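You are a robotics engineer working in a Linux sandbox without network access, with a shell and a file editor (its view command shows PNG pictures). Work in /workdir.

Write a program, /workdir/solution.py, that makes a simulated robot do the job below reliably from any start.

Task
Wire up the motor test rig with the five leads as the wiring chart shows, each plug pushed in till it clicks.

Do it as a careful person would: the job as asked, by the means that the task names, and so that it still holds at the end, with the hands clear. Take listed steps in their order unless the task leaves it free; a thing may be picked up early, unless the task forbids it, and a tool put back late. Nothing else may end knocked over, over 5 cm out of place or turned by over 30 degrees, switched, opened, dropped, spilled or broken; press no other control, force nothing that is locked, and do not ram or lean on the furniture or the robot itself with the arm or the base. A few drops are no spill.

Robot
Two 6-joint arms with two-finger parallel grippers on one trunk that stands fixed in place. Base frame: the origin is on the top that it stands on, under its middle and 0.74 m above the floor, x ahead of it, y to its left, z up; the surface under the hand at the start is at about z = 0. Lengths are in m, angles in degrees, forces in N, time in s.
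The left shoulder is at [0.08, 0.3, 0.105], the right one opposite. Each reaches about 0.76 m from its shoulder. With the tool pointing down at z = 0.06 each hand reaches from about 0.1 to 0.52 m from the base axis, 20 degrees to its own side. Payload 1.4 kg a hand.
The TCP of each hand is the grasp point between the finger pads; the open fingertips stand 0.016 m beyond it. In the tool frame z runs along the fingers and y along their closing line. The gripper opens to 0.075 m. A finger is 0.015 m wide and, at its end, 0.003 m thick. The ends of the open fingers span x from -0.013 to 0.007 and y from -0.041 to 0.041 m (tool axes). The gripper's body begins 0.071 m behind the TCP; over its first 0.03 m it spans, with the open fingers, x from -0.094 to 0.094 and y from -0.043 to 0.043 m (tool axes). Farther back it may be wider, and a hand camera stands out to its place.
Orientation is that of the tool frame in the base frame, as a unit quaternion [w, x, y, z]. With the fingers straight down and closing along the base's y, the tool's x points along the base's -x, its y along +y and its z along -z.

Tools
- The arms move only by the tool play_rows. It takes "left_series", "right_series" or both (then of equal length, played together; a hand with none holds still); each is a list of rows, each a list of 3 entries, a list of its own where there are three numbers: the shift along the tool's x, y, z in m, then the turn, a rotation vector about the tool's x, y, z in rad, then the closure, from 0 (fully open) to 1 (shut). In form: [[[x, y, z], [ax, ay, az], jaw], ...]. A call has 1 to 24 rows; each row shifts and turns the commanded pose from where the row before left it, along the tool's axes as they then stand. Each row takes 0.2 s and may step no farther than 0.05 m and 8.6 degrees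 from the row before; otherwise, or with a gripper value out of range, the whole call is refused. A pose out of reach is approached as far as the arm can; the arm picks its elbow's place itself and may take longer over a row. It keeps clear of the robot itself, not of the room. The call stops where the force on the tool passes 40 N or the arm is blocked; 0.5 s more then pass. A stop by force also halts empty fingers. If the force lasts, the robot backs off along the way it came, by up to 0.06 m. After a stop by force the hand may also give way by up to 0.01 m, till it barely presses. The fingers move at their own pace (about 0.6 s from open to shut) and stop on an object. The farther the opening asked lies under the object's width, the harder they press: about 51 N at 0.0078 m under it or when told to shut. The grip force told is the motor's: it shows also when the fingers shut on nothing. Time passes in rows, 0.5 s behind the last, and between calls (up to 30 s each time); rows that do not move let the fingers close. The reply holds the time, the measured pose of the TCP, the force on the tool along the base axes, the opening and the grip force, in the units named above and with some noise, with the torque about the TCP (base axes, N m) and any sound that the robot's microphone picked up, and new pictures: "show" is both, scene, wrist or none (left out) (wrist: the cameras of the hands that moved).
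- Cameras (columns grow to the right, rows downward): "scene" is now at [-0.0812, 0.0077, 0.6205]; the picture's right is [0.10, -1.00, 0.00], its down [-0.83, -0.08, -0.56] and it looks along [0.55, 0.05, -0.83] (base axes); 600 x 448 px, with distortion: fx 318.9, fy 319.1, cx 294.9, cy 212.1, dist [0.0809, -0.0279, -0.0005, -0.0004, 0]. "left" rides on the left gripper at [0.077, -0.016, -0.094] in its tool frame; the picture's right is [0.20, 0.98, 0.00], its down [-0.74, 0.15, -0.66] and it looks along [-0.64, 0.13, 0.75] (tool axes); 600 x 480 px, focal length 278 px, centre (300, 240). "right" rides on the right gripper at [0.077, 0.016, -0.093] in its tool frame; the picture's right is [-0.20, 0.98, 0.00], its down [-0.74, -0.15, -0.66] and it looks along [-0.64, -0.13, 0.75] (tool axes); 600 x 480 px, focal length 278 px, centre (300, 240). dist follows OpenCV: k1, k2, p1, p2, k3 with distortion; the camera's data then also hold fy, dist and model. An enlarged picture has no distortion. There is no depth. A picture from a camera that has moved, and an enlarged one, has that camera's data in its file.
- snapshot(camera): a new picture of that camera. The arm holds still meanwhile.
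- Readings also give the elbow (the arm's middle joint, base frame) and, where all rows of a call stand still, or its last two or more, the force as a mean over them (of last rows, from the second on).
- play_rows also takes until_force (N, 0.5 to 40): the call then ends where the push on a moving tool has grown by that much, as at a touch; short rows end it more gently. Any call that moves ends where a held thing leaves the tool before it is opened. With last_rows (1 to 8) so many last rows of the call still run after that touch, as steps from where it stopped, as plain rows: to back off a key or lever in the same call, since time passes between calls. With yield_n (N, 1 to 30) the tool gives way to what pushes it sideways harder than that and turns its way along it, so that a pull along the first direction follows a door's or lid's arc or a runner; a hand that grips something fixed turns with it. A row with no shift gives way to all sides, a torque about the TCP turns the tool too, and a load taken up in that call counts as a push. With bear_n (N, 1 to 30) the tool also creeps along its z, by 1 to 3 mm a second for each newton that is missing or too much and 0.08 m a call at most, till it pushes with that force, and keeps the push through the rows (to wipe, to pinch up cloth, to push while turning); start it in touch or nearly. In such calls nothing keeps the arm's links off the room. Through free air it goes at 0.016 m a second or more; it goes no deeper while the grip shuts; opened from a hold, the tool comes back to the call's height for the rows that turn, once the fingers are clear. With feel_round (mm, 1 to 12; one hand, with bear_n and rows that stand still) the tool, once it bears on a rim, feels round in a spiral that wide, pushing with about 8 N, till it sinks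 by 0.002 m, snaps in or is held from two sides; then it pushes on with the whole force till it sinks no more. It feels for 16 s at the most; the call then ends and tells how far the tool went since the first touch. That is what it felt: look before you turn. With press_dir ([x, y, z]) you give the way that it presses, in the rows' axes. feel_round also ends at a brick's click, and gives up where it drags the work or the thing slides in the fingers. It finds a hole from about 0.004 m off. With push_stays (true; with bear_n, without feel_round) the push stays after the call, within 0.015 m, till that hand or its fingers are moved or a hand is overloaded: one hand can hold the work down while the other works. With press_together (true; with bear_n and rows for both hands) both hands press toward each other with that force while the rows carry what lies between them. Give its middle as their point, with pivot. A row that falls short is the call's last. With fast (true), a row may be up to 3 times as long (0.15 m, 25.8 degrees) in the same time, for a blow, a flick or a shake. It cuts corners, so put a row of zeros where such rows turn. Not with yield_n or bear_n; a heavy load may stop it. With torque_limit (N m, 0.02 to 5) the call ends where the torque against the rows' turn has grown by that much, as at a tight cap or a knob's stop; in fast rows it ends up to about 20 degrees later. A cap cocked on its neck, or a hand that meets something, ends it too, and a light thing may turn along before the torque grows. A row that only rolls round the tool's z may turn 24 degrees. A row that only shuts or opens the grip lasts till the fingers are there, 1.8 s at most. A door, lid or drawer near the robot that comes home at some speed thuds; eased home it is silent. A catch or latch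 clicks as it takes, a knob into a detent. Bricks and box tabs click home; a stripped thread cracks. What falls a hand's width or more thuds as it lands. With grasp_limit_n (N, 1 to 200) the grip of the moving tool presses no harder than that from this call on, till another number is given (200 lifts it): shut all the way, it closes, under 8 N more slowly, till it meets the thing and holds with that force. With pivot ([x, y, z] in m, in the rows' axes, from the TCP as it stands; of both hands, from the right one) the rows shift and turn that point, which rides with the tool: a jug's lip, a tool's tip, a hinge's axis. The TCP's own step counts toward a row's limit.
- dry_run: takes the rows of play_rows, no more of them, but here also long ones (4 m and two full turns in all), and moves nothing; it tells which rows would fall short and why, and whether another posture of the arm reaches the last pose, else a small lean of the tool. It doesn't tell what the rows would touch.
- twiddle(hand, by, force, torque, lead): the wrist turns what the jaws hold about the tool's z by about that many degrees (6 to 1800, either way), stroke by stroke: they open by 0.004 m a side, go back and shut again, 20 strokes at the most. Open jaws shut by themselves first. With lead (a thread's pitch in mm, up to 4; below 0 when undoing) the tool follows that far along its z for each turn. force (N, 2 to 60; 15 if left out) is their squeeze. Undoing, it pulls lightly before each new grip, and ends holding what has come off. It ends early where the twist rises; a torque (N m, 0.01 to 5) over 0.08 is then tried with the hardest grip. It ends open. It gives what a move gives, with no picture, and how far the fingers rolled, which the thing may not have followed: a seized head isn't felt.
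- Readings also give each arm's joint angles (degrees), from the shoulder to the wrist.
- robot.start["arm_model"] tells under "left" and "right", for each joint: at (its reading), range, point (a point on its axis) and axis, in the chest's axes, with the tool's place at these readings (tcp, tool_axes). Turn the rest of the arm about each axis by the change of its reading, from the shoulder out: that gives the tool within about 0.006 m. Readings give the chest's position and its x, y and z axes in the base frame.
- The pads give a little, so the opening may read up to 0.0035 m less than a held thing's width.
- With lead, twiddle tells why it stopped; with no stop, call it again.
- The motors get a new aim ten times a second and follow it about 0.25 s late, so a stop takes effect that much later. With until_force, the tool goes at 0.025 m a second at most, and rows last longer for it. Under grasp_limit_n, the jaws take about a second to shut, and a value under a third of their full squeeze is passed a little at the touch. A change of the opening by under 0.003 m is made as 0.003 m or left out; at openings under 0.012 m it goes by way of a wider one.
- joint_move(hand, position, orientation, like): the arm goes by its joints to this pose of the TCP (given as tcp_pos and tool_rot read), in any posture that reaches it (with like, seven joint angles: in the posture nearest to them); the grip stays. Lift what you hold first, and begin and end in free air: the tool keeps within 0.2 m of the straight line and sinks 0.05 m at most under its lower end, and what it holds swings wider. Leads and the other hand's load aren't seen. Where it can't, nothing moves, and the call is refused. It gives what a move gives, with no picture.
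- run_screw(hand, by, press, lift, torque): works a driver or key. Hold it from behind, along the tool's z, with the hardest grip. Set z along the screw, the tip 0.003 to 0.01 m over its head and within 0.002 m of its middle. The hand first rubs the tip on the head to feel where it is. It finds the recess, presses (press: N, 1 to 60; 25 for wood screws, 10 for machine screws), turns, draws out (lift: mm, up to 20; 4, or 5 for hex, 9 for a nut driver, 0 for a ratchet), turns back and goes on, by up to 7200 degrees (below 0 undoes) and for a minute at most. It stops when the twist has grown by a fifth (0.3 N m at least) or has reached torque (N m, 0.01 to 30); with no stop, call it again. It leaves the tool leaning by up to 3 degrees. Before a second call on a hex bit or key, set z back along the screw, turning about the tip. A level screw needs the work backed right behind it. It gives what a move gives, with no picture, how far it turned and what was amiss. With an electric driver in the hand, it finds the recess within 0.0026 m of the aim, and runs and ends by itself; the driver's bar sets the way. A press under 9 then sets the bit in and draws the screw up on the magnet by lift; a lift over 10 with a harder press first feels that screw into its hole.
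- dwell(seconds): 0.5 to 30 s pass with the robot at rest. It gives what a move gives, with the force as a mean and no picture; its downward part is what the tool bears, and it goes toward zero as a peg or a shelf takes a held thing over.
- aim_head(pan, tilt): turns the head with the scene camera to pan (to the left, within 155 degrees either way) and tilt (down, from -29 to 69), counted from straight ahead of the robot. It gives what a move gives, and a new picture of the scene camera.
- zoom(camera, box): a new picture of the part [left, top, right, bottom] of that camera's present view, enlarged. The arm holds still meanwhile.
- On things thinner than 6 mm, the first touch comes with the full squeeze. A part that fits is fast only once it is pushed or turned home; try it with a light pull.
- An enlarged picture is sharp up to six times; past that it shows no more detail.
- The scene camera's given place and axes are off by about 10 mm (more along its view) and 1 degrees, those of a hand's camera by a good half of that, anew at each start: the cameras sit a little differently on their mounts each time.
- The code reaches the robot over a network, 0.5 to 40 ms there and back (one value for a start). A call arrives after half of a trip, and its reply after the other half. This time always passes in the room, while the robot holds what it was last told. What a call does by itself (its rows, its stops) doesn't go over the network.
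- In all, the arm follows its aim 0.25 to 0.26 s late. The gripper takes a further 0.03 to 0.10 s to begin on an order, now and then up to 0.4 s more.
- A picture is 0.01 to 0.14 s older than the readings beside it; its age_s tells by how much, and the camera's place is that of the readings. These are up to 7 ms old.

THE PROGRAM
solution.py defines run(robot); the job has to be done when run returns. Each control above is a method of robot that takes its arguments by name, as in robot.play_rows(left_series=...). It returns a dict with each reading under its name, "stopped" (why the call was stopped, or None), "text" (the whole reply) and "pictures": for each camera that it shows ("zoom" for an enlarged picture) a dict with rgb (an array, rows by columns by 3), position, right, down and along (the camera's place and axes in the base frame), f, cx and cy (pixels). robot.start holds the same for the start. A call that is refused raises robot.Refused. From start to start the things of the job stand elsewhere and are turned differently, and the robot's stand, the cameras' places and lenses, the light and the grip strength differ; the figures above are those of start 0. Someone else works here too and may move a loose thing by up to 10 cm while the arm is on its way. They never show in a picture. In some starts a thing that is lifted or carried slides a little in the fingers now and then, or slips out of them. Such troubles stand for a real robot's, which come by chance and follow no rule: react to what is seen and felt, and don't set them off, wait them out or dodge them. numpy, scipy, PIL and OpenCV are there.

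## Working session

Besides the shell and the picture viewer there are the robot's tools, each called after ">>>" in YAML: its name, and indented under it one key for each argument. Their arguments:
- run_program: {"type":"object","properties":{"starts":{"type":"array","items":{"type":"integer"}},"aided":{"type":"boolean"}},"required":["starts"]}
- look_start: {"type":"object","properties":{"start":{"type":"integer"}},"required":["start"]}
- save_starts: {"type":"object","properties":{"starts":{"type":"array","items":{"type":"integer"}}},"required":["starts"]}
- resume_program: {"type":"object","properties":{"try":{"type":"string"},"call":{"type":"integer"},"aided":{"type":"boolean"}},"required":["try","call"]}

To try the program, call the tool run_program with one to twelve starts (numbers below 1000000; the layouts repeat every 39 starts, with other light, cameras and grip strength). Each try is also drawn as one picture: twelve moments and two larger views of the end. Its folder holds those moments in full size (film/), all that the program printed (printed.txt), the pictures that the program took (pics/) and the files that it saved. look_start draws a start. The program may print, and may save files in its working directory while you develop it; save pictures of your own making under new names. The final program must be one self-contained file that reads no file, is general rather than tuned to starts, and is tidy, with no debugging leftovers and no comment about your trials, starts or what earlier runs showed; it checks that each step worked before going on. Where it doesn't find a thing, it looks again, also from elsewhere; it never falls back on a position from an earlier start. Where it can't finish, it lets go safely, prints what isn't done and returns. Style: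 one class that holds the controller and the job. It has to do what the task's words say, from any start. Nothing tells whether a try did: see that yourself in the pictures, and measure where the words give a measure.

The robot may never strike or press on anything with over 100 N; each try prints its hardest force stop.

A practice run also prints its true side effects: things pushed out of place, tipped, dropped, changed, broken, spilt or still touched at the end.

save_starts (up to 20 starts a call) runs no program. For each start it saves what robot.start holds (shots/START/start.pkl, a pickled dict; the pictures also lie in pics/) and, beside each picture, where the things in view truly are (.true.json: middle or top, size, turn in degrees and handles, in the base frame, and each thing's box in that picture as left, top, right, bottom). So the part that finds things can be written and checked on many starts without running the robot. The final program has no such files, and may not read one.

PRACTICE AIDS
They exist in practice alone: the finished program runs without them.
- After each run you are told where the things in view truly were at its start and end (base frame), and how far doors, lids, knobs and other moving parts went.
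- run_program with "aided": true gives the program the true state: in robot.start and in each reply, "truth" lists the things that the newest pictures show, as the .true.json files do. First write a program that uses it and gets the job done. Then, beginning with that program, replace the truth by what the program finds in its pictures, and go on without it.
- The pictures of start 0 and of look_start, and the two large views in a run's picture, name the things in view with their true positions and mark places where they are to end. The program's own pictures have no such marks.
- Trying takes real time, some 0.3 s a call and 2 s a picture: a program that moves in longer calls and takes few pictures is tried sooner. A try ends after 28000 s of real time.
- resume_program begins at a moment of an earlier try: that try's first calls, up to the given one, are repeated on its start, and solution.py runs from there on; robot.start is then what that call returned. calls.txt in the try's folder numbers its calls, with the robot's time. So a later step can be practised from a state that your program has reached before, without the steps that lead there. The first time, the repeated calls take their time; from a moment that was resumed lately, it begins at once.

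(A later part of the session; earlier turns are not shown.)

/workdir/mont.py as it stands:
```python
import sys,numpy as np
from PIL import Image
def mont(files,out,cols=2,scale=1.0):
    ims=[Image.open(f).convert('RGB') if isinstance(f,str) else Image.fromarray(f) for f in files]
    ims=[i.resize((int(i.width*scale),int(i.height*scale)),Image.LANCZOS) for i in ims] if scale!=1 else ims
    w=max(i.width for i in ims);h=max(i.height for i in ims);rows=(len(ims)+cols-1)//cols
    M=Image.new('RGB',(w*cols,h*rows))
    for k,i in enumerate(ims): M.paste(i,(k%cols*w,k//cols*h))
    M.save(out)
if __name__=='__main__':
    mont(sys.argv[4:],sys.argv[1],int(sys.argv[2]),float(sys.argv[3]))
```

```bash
    spacing, gap = max(1.5, 0.7 * MM * scale), max(1.5, 0.35 * MM * scale)
    offsets = np.linspace(-1, 1, 25) * max(search * scale, 1.5)
    out = []
    for i, (hull, (_, look)) in enumerate(zip(hulls, parts)):
        if look == "cord":
            continue
        run = np.concatenate([[0], np.cumsum(hull.lengths)])
        at = np.arange(0.5 * spacing, run[-1], spacing)
        k = np.searchsorted(run, at, side="right") - 1
        share = ((at - run[k]) / hull.lengths[k])[:, None]
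        points = hull.vertices[k] * (1 - share) + np.roll(hull.vertices, -1, 0)[k] * share
        uv, normals = pixels(view, plug, points), hull.normals[k]
        keep = in_picture(view, uv, 4)
        for j, (other, (_, other_look)) in enumerate(zip(hulls, parts)):
            if j != i and (other_look == look or (j < i) == from_behind):
                keep &= outside(other, uv + 0.5 * gap * normals) > (0 if other_look == look else 0.6 * gap)
        if hasattr(view, "tool"):
            keep &= ~behind_fingers(view, apply(plug, points))
        if not keep.any():
            continue
        points, uv, normals = points[keep], uv[keep], normals[keep]
        line = uv[:, None] + offsets[:, None] * normals[:, None]
        aside = normals[:, None]
        change = np.linalg.norm(sample(view.soft, line + aside) - sample(view.soft, line - aside), axis=-1)
        inner, outer = (likeness(sample(view.soft, line + k * gap * aside), view.wood, look) for k in (-1, 1))
        gate = ramp(inner - outer, 0.1, 0.5)
        offset, strength = best_peak(change * gate * (1 - 0.3 * (offsets / offsets[-1]) ** 2), offsets)
        weight = (strength > 8) * (0.5 if look == "brass" else 1.0)
        out.append((points, normals, uv + offset[:, None] * normals, weight))
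    if not out:
        return None
    points, normals, found, weight = (np.concatenate(column) for column in zip(*out))
    return Record(view=view, points=points, normals=normals, found=found, weight=weight, scale=scale)


def fit_plug(view, start, colour, sigma, searches):
    """Refines a plug's pose, and tells what share of its outline is confirmed."""
    pivot, delta = -14 * MM * AHEAD, np.zeros(6)
    sigma = np.array(sigma) * [MM, MM, MM, 1e-4 if PLUGS[colour] is ROUND else DEG, DEG, DEG]
    for search in np.array(searches) * MM:
        marks = plug_marks(view, nudged(start, pivot, delta), colour, search)
        if marks is None or len(marks.points) < 20:
            return Record(pose=start, agree=0.0, marks=None)
        delta = solve_pose([marks], start, pivot, sigma, delta, max(0.8, 0.4 * search * marks.scale))
    fits = (marks.weight > 0) & (abs(marks.miss) < max(1.0, 0.25 * MM * marks.scale))
    return Record(pose=nudged(start, pivot, delta), agree=fits.mean(), marks=marks)


def plug_probes(colour):
    """Points that show a lying plug's own colour, its dark boot, and the free bench around it."""
    (length, width, _), nose = PLUGS[colour].body, PLUGS[colour].nose
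    xs = np.linspace(-length + 2.5 * MM, -1.5 * MM, 6)
    own = [(x, y * (width / 2 - 1.8 * MM)) for x in xs for y in (-1, 0, 1)]
    boot = [(-length - k * MM, 0) for k in (1.7, 3.8, 6)]
    around = [(x, y * (width / 2 + 4.5 * MM)) for x in xs for y in (-1, 1)]
    around += [(nose[0] + 7 * MM, y * 4 * MM) for y in (-1, 0, 1)]
    return (np.array(points) + [length / 2, 0] for points in (own, boot, around))


def spot_plugs(view, bench, colour, centre, half):
    """Plugs of one colour that lie within a window of the bench's frame: (score, pose), best first."""
    length, _, height = PLUGS[colour].body
    xs, ys = (np.arange(c - h, c + h, MM) for c, h in zip(centre, half))
    x, y = np.meshgrid(xs, ys)
    cam = apply(view.to_camera @ bench, np.stack([x, y, 0 * x + height / 2], -1))
    uv = project(view, cam)
    seen = in_picture(view, uv) & (cam[..., 2] > 0.03)
    flat = sample(view.soft, uv)
    own, dark = (cv2.GaussianBlur((likeness(flat, view.wood, look) * seen).astype(np.float32), (0, 0), 0.6)
                 for look in (colour, "rubber"))
    rows, columns = np.nonzero(cv2.blur(own, (9, 9))[::2, ::2] > 0.6)
    if not len(rows):
        return []
    places = np.stack([columns, rows], 1)[:: len(rows) // 6000 + 1] * 2.0
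    yaws = np.arange(36) * 10 * DEG
    scores = np.zeros((len(yaws), len(places)))
    for k, yaw in enumerate(yaws):
        body, boot, around = (places[:, None] + p @ turn(yaw * UP)[:2, :2].T / MM for p in plug_probes(colour))
        scores[k] = (sample(own, body).mean(1) - sample(own, around).mean(1)
                     + 0.5 * (sample(dark, boot) - sample(own, boot)).mean(1))
    found = []
    while len(found) < 5 and scores.max() > 0.45:
        k, i = np.unravel_index(scores.argmax(), scores.shape)
        middle = np.array([xs[0], ys[0], height / 2]) + np.append(places[i], 0) * MM
        rot = turn(yaws[k] * UP)
        found.append((scores[k, i], bench @ pose(rot, middle + rot[:, 0] * length / 2)))
        offset = (places - places[i]) * MM @ rot[:2, :2]
        scores[:, (abs(offset[:, 0]) < 0.8 * length) & (abs(offset[:, 1]) < 9 * MM)] = 0
    return found


def find_fingertips(views):
    """Pixels of the two fingers' ends, from views that share the hand's camera but not the background."""
    view, tips = views[0], []
    mask = np.min([likeness(v.soft, v.wood, "finger") for v in views], 0) > 0.5
    _, regions = cv2.connectedComponents(cv2.morphologyEx(mask.astype(np.uint8), cv2.MORPH_OPEN, np.ones((3, 3))))
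    for side in (-1, 1):
        heel = HEEL + side * (view.opening / 2 + 1.5 * MM) * LEFT
        tip, root = pixels(view, view.tool, [heel, heel + np.array([-4, side * 3, -35]) * MM])
        way = unit(tip - root)
        near = np.argwhere(regions > 0)[:, ::-1]
        near = near[(abs((near - tip) @ [way[1], -way[0]]) < 0.1 * view.f) & (abs((near - tip) @ way) < 0.14 * view.f)]
        if len(near) < 300:
            return None
        owners = regions[near[:, 1], near[:, 0]]
        near = near[owners == np.bincount(owners).argmax()]
        height = near @ way
        tips.append(near[height > height.max() - 3].mean(0) + way)
    return np.array(tips)

EOF
cat > part2.py <<'EOF'

class Wiring:
    """The controller of both arms, and the job."""

    def __init__(self, robot):
        self.robot = robot
        self.arms = [Record(name=name, side=side, chain=make_chain(robot.start, name), jaw=0.0, rig=None,
                            correction=np.eye(4), held=None) for name, side in (("left", 1), ("right", -1))]
        self.take_readings(robot.start)
        for arm in self.arms:
            arm.aim = arm.tool
            arm.mount = inverse(arm.tool) @ make_view(robot.start["pictures"][arm.name]).camera
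        self.rig, self.labels, self.seated = None, [], set()

    # Readings and moves

    def take_readings(self, reply):
        for arm in self.arms:
            w, x, y, z = reply[arm.name + "_tool_rot"]
            arm.tool = pose(Rotation.from_quat([x, y, z, w]).as_matrix(), reply[arm.name + "_tcp_pos"])
            arm.joints, _ = joints_for(arm.chain, arm.tool, np.array(reply[arm.name + "_joint angles"])[JOINTS] * DEG)
            arm.force = np.array(reply[arm.name + "_wrist_force"])
            arm.opening = reply[arm.name + "_grip_width"]
        self.clicked = "click" in reply["text"]

    def play(self, arm, aims, step=0.04):
        """Leads the arm's aim through these poses in straight lines."""
        rows = []
        for aim in aims:
            change = inverse(arm.aim) @ aim
            spin = turn_of(change[:3, :3])
            count = int(max(np.linalg.norm(change[:3, 3]) / step, np.linalg.norm(spin) / (8 * DEG))) + 1
            rows += [[(turn(spin * k / count).T @ change[:3, 3] / count).tolist(), (spin / count).tolist(), arm.jaw]
                     for k in range(count)]
            arm.aim = aim
        for first in range(0, len(rows), 24):
            reply = self.robot.play_rows(**{arm.name + "_series": rows[first:first + 24]})
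            self.take_readings(reply)
            if reply["stopped"]:
                arm.aim = arm.tool
                raise Setback(f"the {arm.name} arm was stopped: {reply['stopped']}")

    def go(self, arm, *path, step=0.04):
        """Moves along a path, and aims beyond its end by as much as friction holds each joint back."""
        joints = arm.joints
        for tool in path:
            before, (joints, _) = joints, joints_for(arm.chain, tool, joints)
        beyond = joints + LAG * np.tanh((joints - before) / (0.15 * DEG))
        self.play(arm, [*path[:-1], forward(arm.chain, beyond)[0]], step)

    def set_opening(self, arm, opening):
        arm.jaw = float(1 - opening / FULL_OPENING)
        self.play(arm, [arm.aim] * 3)

    def reset_aim(self, arm, tool):
        """Goes to a pose in free air by the joints, after which the arm's aim is known again."""
        x, y, z, w = Rotation.from_matrix(tool[:3, :3]).as_quat().tolist()
        self.take_readings(self.robot.joint_move(hand=arm.name, position=tool[:3, 3].tolist(), orientation=[w, x, y, z]))
        arm.aim = tool

    def park(self, arm):
        home = hand_pose((0.26, arm.side * 0.47, 0.21), arm.side * 30 * DEG, 10 * DEG)
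        if np.linalg.norm(arm.tool[:3, 3] - home[:3, 3]) > 0.03:
            self.go(arm, shift(max(0.15 - arm.tool[2, 3], 0) * UP) @ arm.tool, home)

    # Looking

    def zoom(self, camera, uv, power, size):
        half = np.array(size) / power / 2
        uv = np.clip(uv, half, size - half)
        return self.robot.zoom(camera=camera, box=np.concatenate([uv - half, uv + half]).tolist())["pictures"]["zoom"]

    def look(self, arm, point, power):
        """A view from the hand's camera, enlarged about a point of the base frame."""
        lens = self.robot.start["pictures"][arm.name]
        cam = apply(inverse(arm.tool @ arm.mount), point)
        uv = cam[:2] / max(cam[2], 0.01) * lens["f"] + (lens["cx"], lens["cy"])
        picture = self.zoom(arm.name, uv, power, lens["rgb"].shape[1::-1])
        view = make_view(picture, arm.correction)
        view.tool, view.opening = view.camera @ inverse(arm.mount), arm.opening
        return view

    def overlook(self, point, power):
        """A view from the head's camera, enlarged about a point of the base frame."""
        return make_view(self.zoom("scene", pixels(self.scene, np.eye(4), point), power, self.scene.rgb.shape[1::-1]))

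    def calibrate_camera(self, arm):
        """Finds how the hand's camera sits, from where it shows the open fingers' ends."""
        views = []
        for k in range(6):
            self.go(arm, hand_pose((0.25 - 0.012 * k, arm.side * (0.27 - 0.035 * (k % 3)), 0.13), 0, 5 * DEG))
            views.append(self.look(arm, apply(arm.tool, HEEL - 10 * MM * UP), 2))
            tips = find_fingertips(views[-2:]) if k else None
            if tips is None:
                continue
            view = views[-2]
            ends = HEEL + np.array([[-0.3, -1.5, -0.3], [-0.3, 1.5, -0.3]]) * MM + np.outer((-0.5, 0.5), view.opening * LEFT)
            marks = point_marks(view, ends, tips, np.full(2, 4.0), np.zeros(2))
            eye, sigma = arm.mount[:3, 3], np.array([5 * MM] * 3 + [0.5 * DEG] * 3)
            delta = solve_pose([marks], view.tool, eye, sigma, np.zeros(6), 100)
            if (abs(delta) < 3.5 * sigma).all():
                mount = inverse(nudged(np.eye(4), eye, delta)) @ arm.mount
                arm.correction, arm.mount = inverse(arm.mount) @ mount, mount
                return
        raise Setback(f"the {arm.name} camera does not show the fingers")

    def find_rig(self):
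        """Finds the boxes with the head's camera and learns their labels."""
        sigma = np.array([0.06, 0.06, 0.012, 0.02, 0.02, 0.1])
        ahead = [self.overlook((0.39, y, 0.03), 3) for y in (0.17, -0.02, -0.2)]
        guesses = sorted(itertools.product((0.39, 0.33, 0.45), np.arange(-0.15, 0.26, 0.05)),
                         key=lambda g: np.hypot(3 * (g[0] - 0.39), g[1] - 0.06))
        for x, y in guesses:
            fit = fit_rig(ahead, shift((x, y, 0)), [], SOCKETS, np.zeros(3), sigma, 0.045)
            if len(fit.rims) >= 7:
                break
        else:
            raise Setback("the rig is not in sight")
        views = [self.overlook(apply(fit.pose, on_face(y, SOCKET_Z)), 6) for y in (0.112, 0.0, -0.105, -0.2)]
        self.rig = fit_rig(views, fit.pose, [], SOCKETS, np.zeros(3), sigma).pose
        self.labels = learn_labels(views, self.rig)
        for arm in self.arms:
            arm.rig = shift(-self.rig[2, 3] * UP) @ levelled(self.rig)

    def open_sockets(self):
        return [socket for socket in SOCKETS if socket not in self.seated]

    def survey(self, colour, near=None):
        """The loose plugs of one colour that the head's camera shows, as poses in the rig's frame."""
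        found = []
        for y in (0.17, -0.03, -0.25) if near is None else (near,):
            view = self.overlook(apply(self.rig, (-0.1, y, 0)), 2.6)
            for score, plug in spot_plugs(view, self.rig, colour, (-0.1, y), (0.2, 0.22)):
                fit = fit_plug(view, plug, colour, (3, 3, 2, 3, 3, 10), (3, 2, 1.5, 1))
                plug = inverse(self.rig) @ fit.pose
                if score > 0.8 and fit.agree > 0.5 and plug[0, 3] < 0 and all(np.linalg.norm(twist(plug, p)[:3]) > 0.012 for p in found):
                    found.append(plug)
        return found

    # Fetching a plug

    def sight_plug(self, arm, plug, colour, reach):
        """Finds a lying plug with the hand's camera, within reach of where it is expected."""
        view = self.look(arm, apply(plug, -12 * MM * AHEAD), 2.5)
        bench = shift(-PLUGS[colour].body[2] / 2 * UP) @ levelled(plug)
        fits = [fit_plug(view, spot, colour, (6, 6, 6, 8, 6, 12), (4, 3, 2, 1.5, 1, 0.7))
                for _, spot in spot_plugs(view, bench, colour, (-0.012, 0), (reach + 0.03, reach + 0.03))[:3]]
        fits = [f for f in fits if f.agree > 0.55 and np.linalg.norm(twist(f.pose, plug)[:2]) < reach]
        if not fits:
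            raise Setback(f"the {colour} plug is not where it was")
        return upright(min(fits, key=lambda f: np.linalg.norm(twist(f.pose, plug)[:2])).pose, colour)

    def follow_plug(self, arm, plug, colour):
        view = self.look(arm, apply(plug, -12 * MM * AHEAD), 4)
        fit = fit_plug(view, plug, colour, (4, 4, 4, 3, 3, 4), (4, 3, 2, 1.5, 1, 0.7, 0.5))
        if fit.agree < 0.5:
            raise Setback(f"the {colour} plug is not where it was")
        return upright(fit.pose, colour)

    def fetch(self, arm, plug, colour):
        """Takes a plug, whose pose in the rig's frame is known roughly, by its rear."""
        plug, grip = arm.rig @ levelled(plug), grip_pose(colour)
        arm.jaw = float(1 - (PLUGS[colour].body[1] + 14 * MM) / FULL_OPENING)
        self.go(arm, shift(0.13 * UP) @ plug @ grip, shift(0.06 * UP) @ plug @ grip)
        plug = self.sight_plug(arm, plug, colour, 0.035)
        self.go(arm, shift(0.018 * UP) @ plug @ grip)
        plug = self.follow_plug(arm, plug, colour)
        self.go(arm, shift(-1 * MM * UP) @ plug @ grip, step=0.01)
        plug = self.follow_plug(arm, plug, colour)
        self.set_opening(arm, 0)
        arm.held = Record(colour=colour, pose=inverse(arm.tool) @ plug)
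        self.go(arm, shift(0.04 * UP) @ arm.tool, step=0.02)
        self.check_hold(arm)

    def check_hold(self, arm):
        """Measures how the plug sits between the fingers."""
        held = arm.held
        view = self.look(arm, apply(arm.tool @ held.pose, -14 * MM * AHEAD), 4.5)
        axis = unit(held.pose[:3, 0] * (1, 0, 1))
        start = pose(np.array([axis, LEFT, np.cross(axis, LEFT)]).T, held.pose[:3, 3] * (1, 0, 1))
        fit = fit_plug(view, view.tool @ start, held.colour, (3, 1, 3, 1.5, 5, 1), (3, 2, 1.5, 1, 0.7, 0.5))
        held.pose = inverse(view.tool) @ fit.pose
        return fit

    # Plugging in

    def track_rig(self, arm, socket, power, doubt, reach=0.0):
        view = self.look(arm, apply(arm.rig @ seat_of(socket), (0, 0, -5 * MM)), power)
        sigma = np.repeat(doubt, 3) * np.repeat((MM, DEG), 3)
        fit = fit_rig([view], arm.rig, self.labels, self.open_sockets(), seat_of(socket)[:3, 3], sigma, reach)
        arm.rig = fit.pose
        return view, fit

    def tool_for(self, arm, socket, tip):
        """The tool's pose that holds the plug straight, with its tip at this offset from the socket's mouth."""
        return arm.rig @ seat_of(socket) @ shift(tip - plug_for(socket).nose[0] * AHEAD) @ inverse(arm.held.pose)

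    def present(self, arm, socket):
        self.go(arm, shift(0.02 * UP) @ arm.tool, self.tool_for(arm, socket, np.array([-0.05, 0, 0.03])),
                self.tool_for(arm, socket, np.array([-0.045, 0, 0.005])))
        self.track_rig(arm, socket, 1.3, (15, 3), 0.04)
        self.go(arm, self.tool_for(arm, socket, np.array([-0.022, 0, -0.005])))
        self.check_hold(arm)
        self.track_rig(arm, socket, 2, (3, 0.7), 0.01)

    def prepare(self):
        for arm in self.arms:
            self.reset_aim(arm, hand_pose((0.3, arm.side * 0.29, 0.15), 0, 5 * DEG))
            self.calibrate_camera(arm)
            self.park(arm)
        self.scene = make_view(self.robot.aim_head(pan=0, tilt=57)["pictures"]["scene"])
        self.find_rig()


def upright(plug, colour):
    """A plug's pose with its y level (a round one) or its z upward (a flat one), which looks the same."""
    if PLUGS[colour] is ROUND:
        across = unit(np.cross(UP, plug[:3, 0]))
        return pose(np.array([plug[:3, 0], across, np.cross(plug[:3, 0], across)]).T, plug[:3, 3])
    return plug if plug[2, 2] > 0 else plug @ pose(turn(np.pi * AHEAD))
EOF
cat > trace.py <<'EOF'
"""dev only: logs what job.py does"""
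import sys,pickle,functools,time,os
import numpy as np, cv2
from PIL import Image
import job
from job import *
np.set_printoptions(precision=1,suppress=True,linewidth=220)
_f=open('dev.txt','w'); N=[0]; PIC=[0]
def log(*a): print(f'{N[0]:4d}',*a,file=_f,flush=True)
def eul(T): return Rotation.from_matrix(T[:3,:3]).as_euler('xyz',degrees=True)
def show(T): return f'{T[:3,3]*1e3}{eul(T)}'
class Spy:
    def __init__(s,robot): s._r=robot; s.start=robot.start; s.Refused=robot.Refused; s.last=robot.start
    def __getattr__(s,name):
        def call(**k):
            o=getattr(s._r,name)(**k); N[0]+=1
            if 'left_tcp_pos' in o: s.last=o
            known=('time:','left_','right_','chest','head','left joints','right joints','taken')
            extra=[l for l in o['text'].split('\n') if not l.startswith(known) and 'times; it has' not in l and l]
            if extra: log('   #',extra)
            return o
        return call
def wrap(owner,name,after):
    fn=getattr(owner,name)
    @functools.wraps(fn)
    def w(*a,**k):
        r=fn(*a,**k); after(r,*a,**k); return r
    setattr(owner,name,w)
def keep(tag,im):
    os.makedirs('dbg',exist_ok=True); Image.fromarray(im).save(f'dbg/{N[0]:04d}_{tag}.jpg',quality=88)
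def bright(view): return ((np.clip(view.rgb,0,255)/255)**0.7*255).astype(np.uint8).copy()
def dots(im,m,T):
    for p,w,q in zip(pixels(m.view,T,m.points),m.weight,m.found):
        p,q=(tuple(int(c) for c in np.clip(a,-1e3,2e3)*16) for a in (p,q))
        cv2.circle(im,p,14,(0,255,0) if w>0 else (255,0,255),-1,cv2.LINE_AA,4)
        if w>0: cv2.line(im,p,q,(0,255,255),1,cv2.LINE_AA,4)
def after_plug(r,view,start,colour,*a):
    if hasattr(view,'tool'):
        log('    plug',colour,'%.2f'%r.agree,show(r.pose),'in grip',show(grip_pose(colour)@inverse(view.tool)@r.pose))
        im=bright(view)
        if r.marks: dots(im,r.marks,r.pose)
        keep('plug',im)
def after_rig(r,views,*a):
    if hasattr(views[0],'tool'):
        log('    rig',show(r.pose),'rims',''.join(sorted(s[0]+s.split()[1][0] for s in r.rims)),'labels',''.join(sorted(s[0]+s.split()[1][0] for s in r.labels)))
        im=bright(views[0])
        for m in r.edges+r.words: dots(im,m,r.pose)
        keep('rig',im)
wrap(job,'fit_plug',after_plug); wrap(job,'fit_rig',after_rig)
wrap(Wiring,'calibrate_camera',lambda r,s,arm:log('mount',arm.name,arm.mount[:3,3]*1e3,turn_of(arm.correction[:3,:3])/DEG))
wrap(Wiring,'find_rig',lambda r,s:log('scene rig',show(s.rig)))
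wrap(Wiring,'go',lambda r,s,arm,*p,**k:log('  go',arm.name,p[-1][:3,3]*1e3,'miss',twist(p[-1],arm.tool)*([1e3]*3+[57.3]*3),'F',arm.force,'w %.1f'%(arm.opening*1e3)))
def save(w,tag=''):
    d={k:v for k,v in w.__dict__.items() if k!='robot'}
    pickle.dump((N[0],d,w.robot.start),open(f'state_{N[0]}.pkl','wb')); log('STATE',tag)
def restore(robot,path):
    w=Wiring.__new__(Wiring); N[0],d,start=pickle.load(open('/workdir/runs/'+path,'rb')); w.__dict__.update(d)
    w.robot=Spy(robot); w.robot.start=start; return w
EOF
cat part1.py part2.py > job.py
cat > solution.py <<'EOF'
import sys; sys.path.insert(0,'/workdir')
from trace import *
def run(robot):
    w=Wiring(Spy(robot)); w.prepare(); save(w)
    P=w.survey('orange'); log([show(p) for p in P])
    arm=w.arms[0]; w.fetch(arm,max(P,key=lambda p:p[1,3]),'orange'); save(w)
    w.present(arm,'tester C'); save(w)
EOF
mv trace.py spy.py; sed -i 's/from trace/from spy/' solution.py; python3 -c "import job"; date
```

```text
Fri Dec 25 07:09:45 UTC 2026
```

>>> run_program:
  starts: [0]
  aided: true

```text
start 0: the program ran to its end; ended at 22 s after 37 calls; force stops 0; side effects: rig orange lead a is still touched; picture: runs/016_start0/film.png
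truly, at the start (base frame, m): yellow lead middle [0.213, 0.294, 0.003]; yellow plug middle [0.311, 0.276, 0.006], turned -115.0 degrees; yellow plug middle [0.288, 0.229, 0.006], turned -115.0 degrees; orange lead middle [0.239, 0.114, 0.003]; orange plug middle [0.341, 0.141, 0.006], turned -83.0 degrees; orange plug middle [0.328, 0.093, 0.006], turned -87.0 degrees; white lead middle [0.252, 0.032, 0.003]; white plug middle [0.35, 0.04, 0.005], turned -101.0 degrees; white plug middle [0.344, -0.008, 0.005], turned -98.0 degrees; blue lead middle [0.233, -0.132, 0.003]; blue plug middle [0.314, -0.073, 0.006], turned -68.0 degrees; blue plug middle [0.333, -0.121, 0.006], turned -68.0 degrees; red lead middle [0.248, -0.228, 0.003]; red plug middle [0.339, -0.187, 0.006], turned -80.0 degrees; red plug middle [0.347, -0.238, 0.006], turned -80.0 degrees; scrap tray middle [0.357, -0.42, 0.015], turned -90.0 degrees
truly, at the end (base frame, m): yellow lead middle [0.213, 0.294, 0.003]; yellow plug middle [0.311, 0.276, 0.006], turned -115.0 degrees; yellow plug middle [0.288, 0.229, 0.006], turned -115.0 degrees; orange lead middle [0.255, 0.086, 0.01]; orange plug middle [0.353, 0.047, 0.027], turned -92.0 degrees; orange plug middle [0.328, 0.09, 0.006], turned -80.0 degrees; white lead middle [0.251, 0.029, 0.003]; white plug middle [0.351, 0.04, 0.005], turned -100.0 degrees; white plug middle [0.344, -0.008, 0.005], turned -98.0 degrees; blue lead middle [0.233, -0.132, 0.003]; blue plug middle [0.314, -0.073, 0.006], turned -68.0 degrees; blue plug middle [0.333, -0.121, 0.006], turned -68.0 degrees; red lead middle [0.248, -0.228, 0.003]; red plug middle [0.339, -0.187, 0.006], turned -80.0 degrees; red plug middle [0.347, -0.238, 0.006], turned -80.0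 degrees; wheel nut middle [0.347, -0.6, 0.094], turned -90.0 degrees
```

```bash
cd /workdir; d=$(ls -d runs/* | tail -1); cat $d/dev.txt; ls $d $d/dbg
```

```text
   2   go left [250. 270. 130.] miss [-2.2 -1.2  0.3  0.   0.2 -0.7] F [ 0.9 -0.1  0.6] w 75.0
   4   go left [238. 235. 130.] miss [-1.2 -0.6  0.5 -0.2 -0.7 -1.4] F [1.5 0.  0.7] w 75.0
   5 mount left [  85.5  -12.4 -100. ] [ 0.   0.2 -0.1]
   6   go left [260. 470. 210.] miss [ 3.   2.  -3.  -0.1  0.4  0.4] F [-1.2 -1.1 -1.8] w 75.0
   8   go right [ 250. -270.  130.] miss [-4.3 -1.7  2.4  0.1  0.1  0.5] F [ 0.9 -0.8  0. ] w 75.0
  10   go right [ 238. -235.  130.] miss [ 0.8 -2.6 -2.   0.  -0.   1.5] F [ 0.3 -0.1  0. ] w 75.0
  11 mount right [  86.7   17.9 -101.2] [ 0.1 -0.1  0.3]
  12   go right [ 260. -470.  210.] miss [ 1.6 -4.9 -3.7 -0.1  0.3 -0.3] F [-0.6  0.7 -1.1] w 75.0
  20 scene rig [371.1  64.7  -0.5][ 0.3  0.9 -0.4]
  20 STATE 
  23 ['[-43.4  71.2   5.2][ 0.  -0.4  6.7]', '[-55.8  22.    5.6][-0.  -0.1  3.1]']
  24   go left [302.5 133.3  76.6] miss [-11.7   4.9  -8.8   1.9   3.2  -0.8] F [1.  1.2 0.4] w 26.5
  25     plug orange 0.80 [344.3 140.2   2. ][-0.   2.9  5.9] in grip [ 30.8  -5.3 -51.4][-2.2  0.1  0.2]
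  25     plug orange 0.83 [330.6  91.5   4. ][-0.1  2.9  1.5] in grip [ 12.3 -52.3 -48.5][-2.1 -0.1 -4.2]
  26   go left [319.1 137.6  32.7] miss [-5.9  3.6 -5.5  1.5  1.3  0.5] F [-0.3 -0.7 -0.1] w 26.5
  27     plug orange 0.79 [345.6 141.6   2.4][-0.   2.6  5.8] in grip [  8.8  -3.6 -11.1][-1.5 -1.5 -0.6]
  28   go left [320.3 139.   13.9] miss [-4.6  1.3  1.6  0.9  1.2 -0.3] F [-3.2  0.8  9.1] w 26.2
  29     plug orange 0.60 [345.8 143.    1.8][-0.   2.5  5.7] in grip [ 5.9 -0.9 -0.2][-1.1 -1.2  0.1]
  31   go left [318.6 136.8  55. ] miss [ 0.8 -0.8  1.7 -0.4 -0.4 -0.1] F [-0.3 -0.5 -0.6] w 10.5
  32     plug orange 0.20 [346.8 138.3  44.9][-0.4  1.6  4.8] in grip [ 3.1 -0.4  1.2][ 0.  -1.2 -0.4]
  32 STATE 
  33   go left [287.8  37.4  50.2] miss [-4.7  0.7 -5.1  0.6  1.8 -1.4] F [-1.   0.7  0.3] w 10.5
  34     rig [388.7  71.5  -4.9][-0.9  2.2 -0.9] rims mAmSsOtAtCtP labels mAmSsOtCtP
  35   go left [329.7  45.2  38.1] miss [-0.6  3.8 -1.8  0.6  0.2  0.9] F [-1.1  1.8 -0.3] w 10.5
  36     plug orange 0.45 [354.8  47.9  25.4][-0.5  2.4 -1.9] in grip [ 1.  -1.3  2. ][ 0.  -1.1 -2.3]
  37     rig [388.9  70.4  -3.4][-1.2  2.  -1.3] rims tAtPtS labels tPtS
  37 STATE 
runs/016_start0:
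calls.txt
dbg
dev.txt
film
film.png
pics
printed.txt
solution.py
state_20.pkl
state_32.pkl
state_37.pkl

runs/016_start0/dbg:
0025_plug.jpg
0027_plug.jpg
0029_plug.jpg
0032_plug.jpg
0034_rig.jpg
0036_plug.jpg
0037_rig.jpg
```

```bash
cd /workdir; d=runs/016_start0/dbg; python3 mont.py tmp/m.png 3 0.9 $d/0027* $d/0029* $d/0032* $d/0034* $d/0036* $d/0037*
```

```text
(no output)
```

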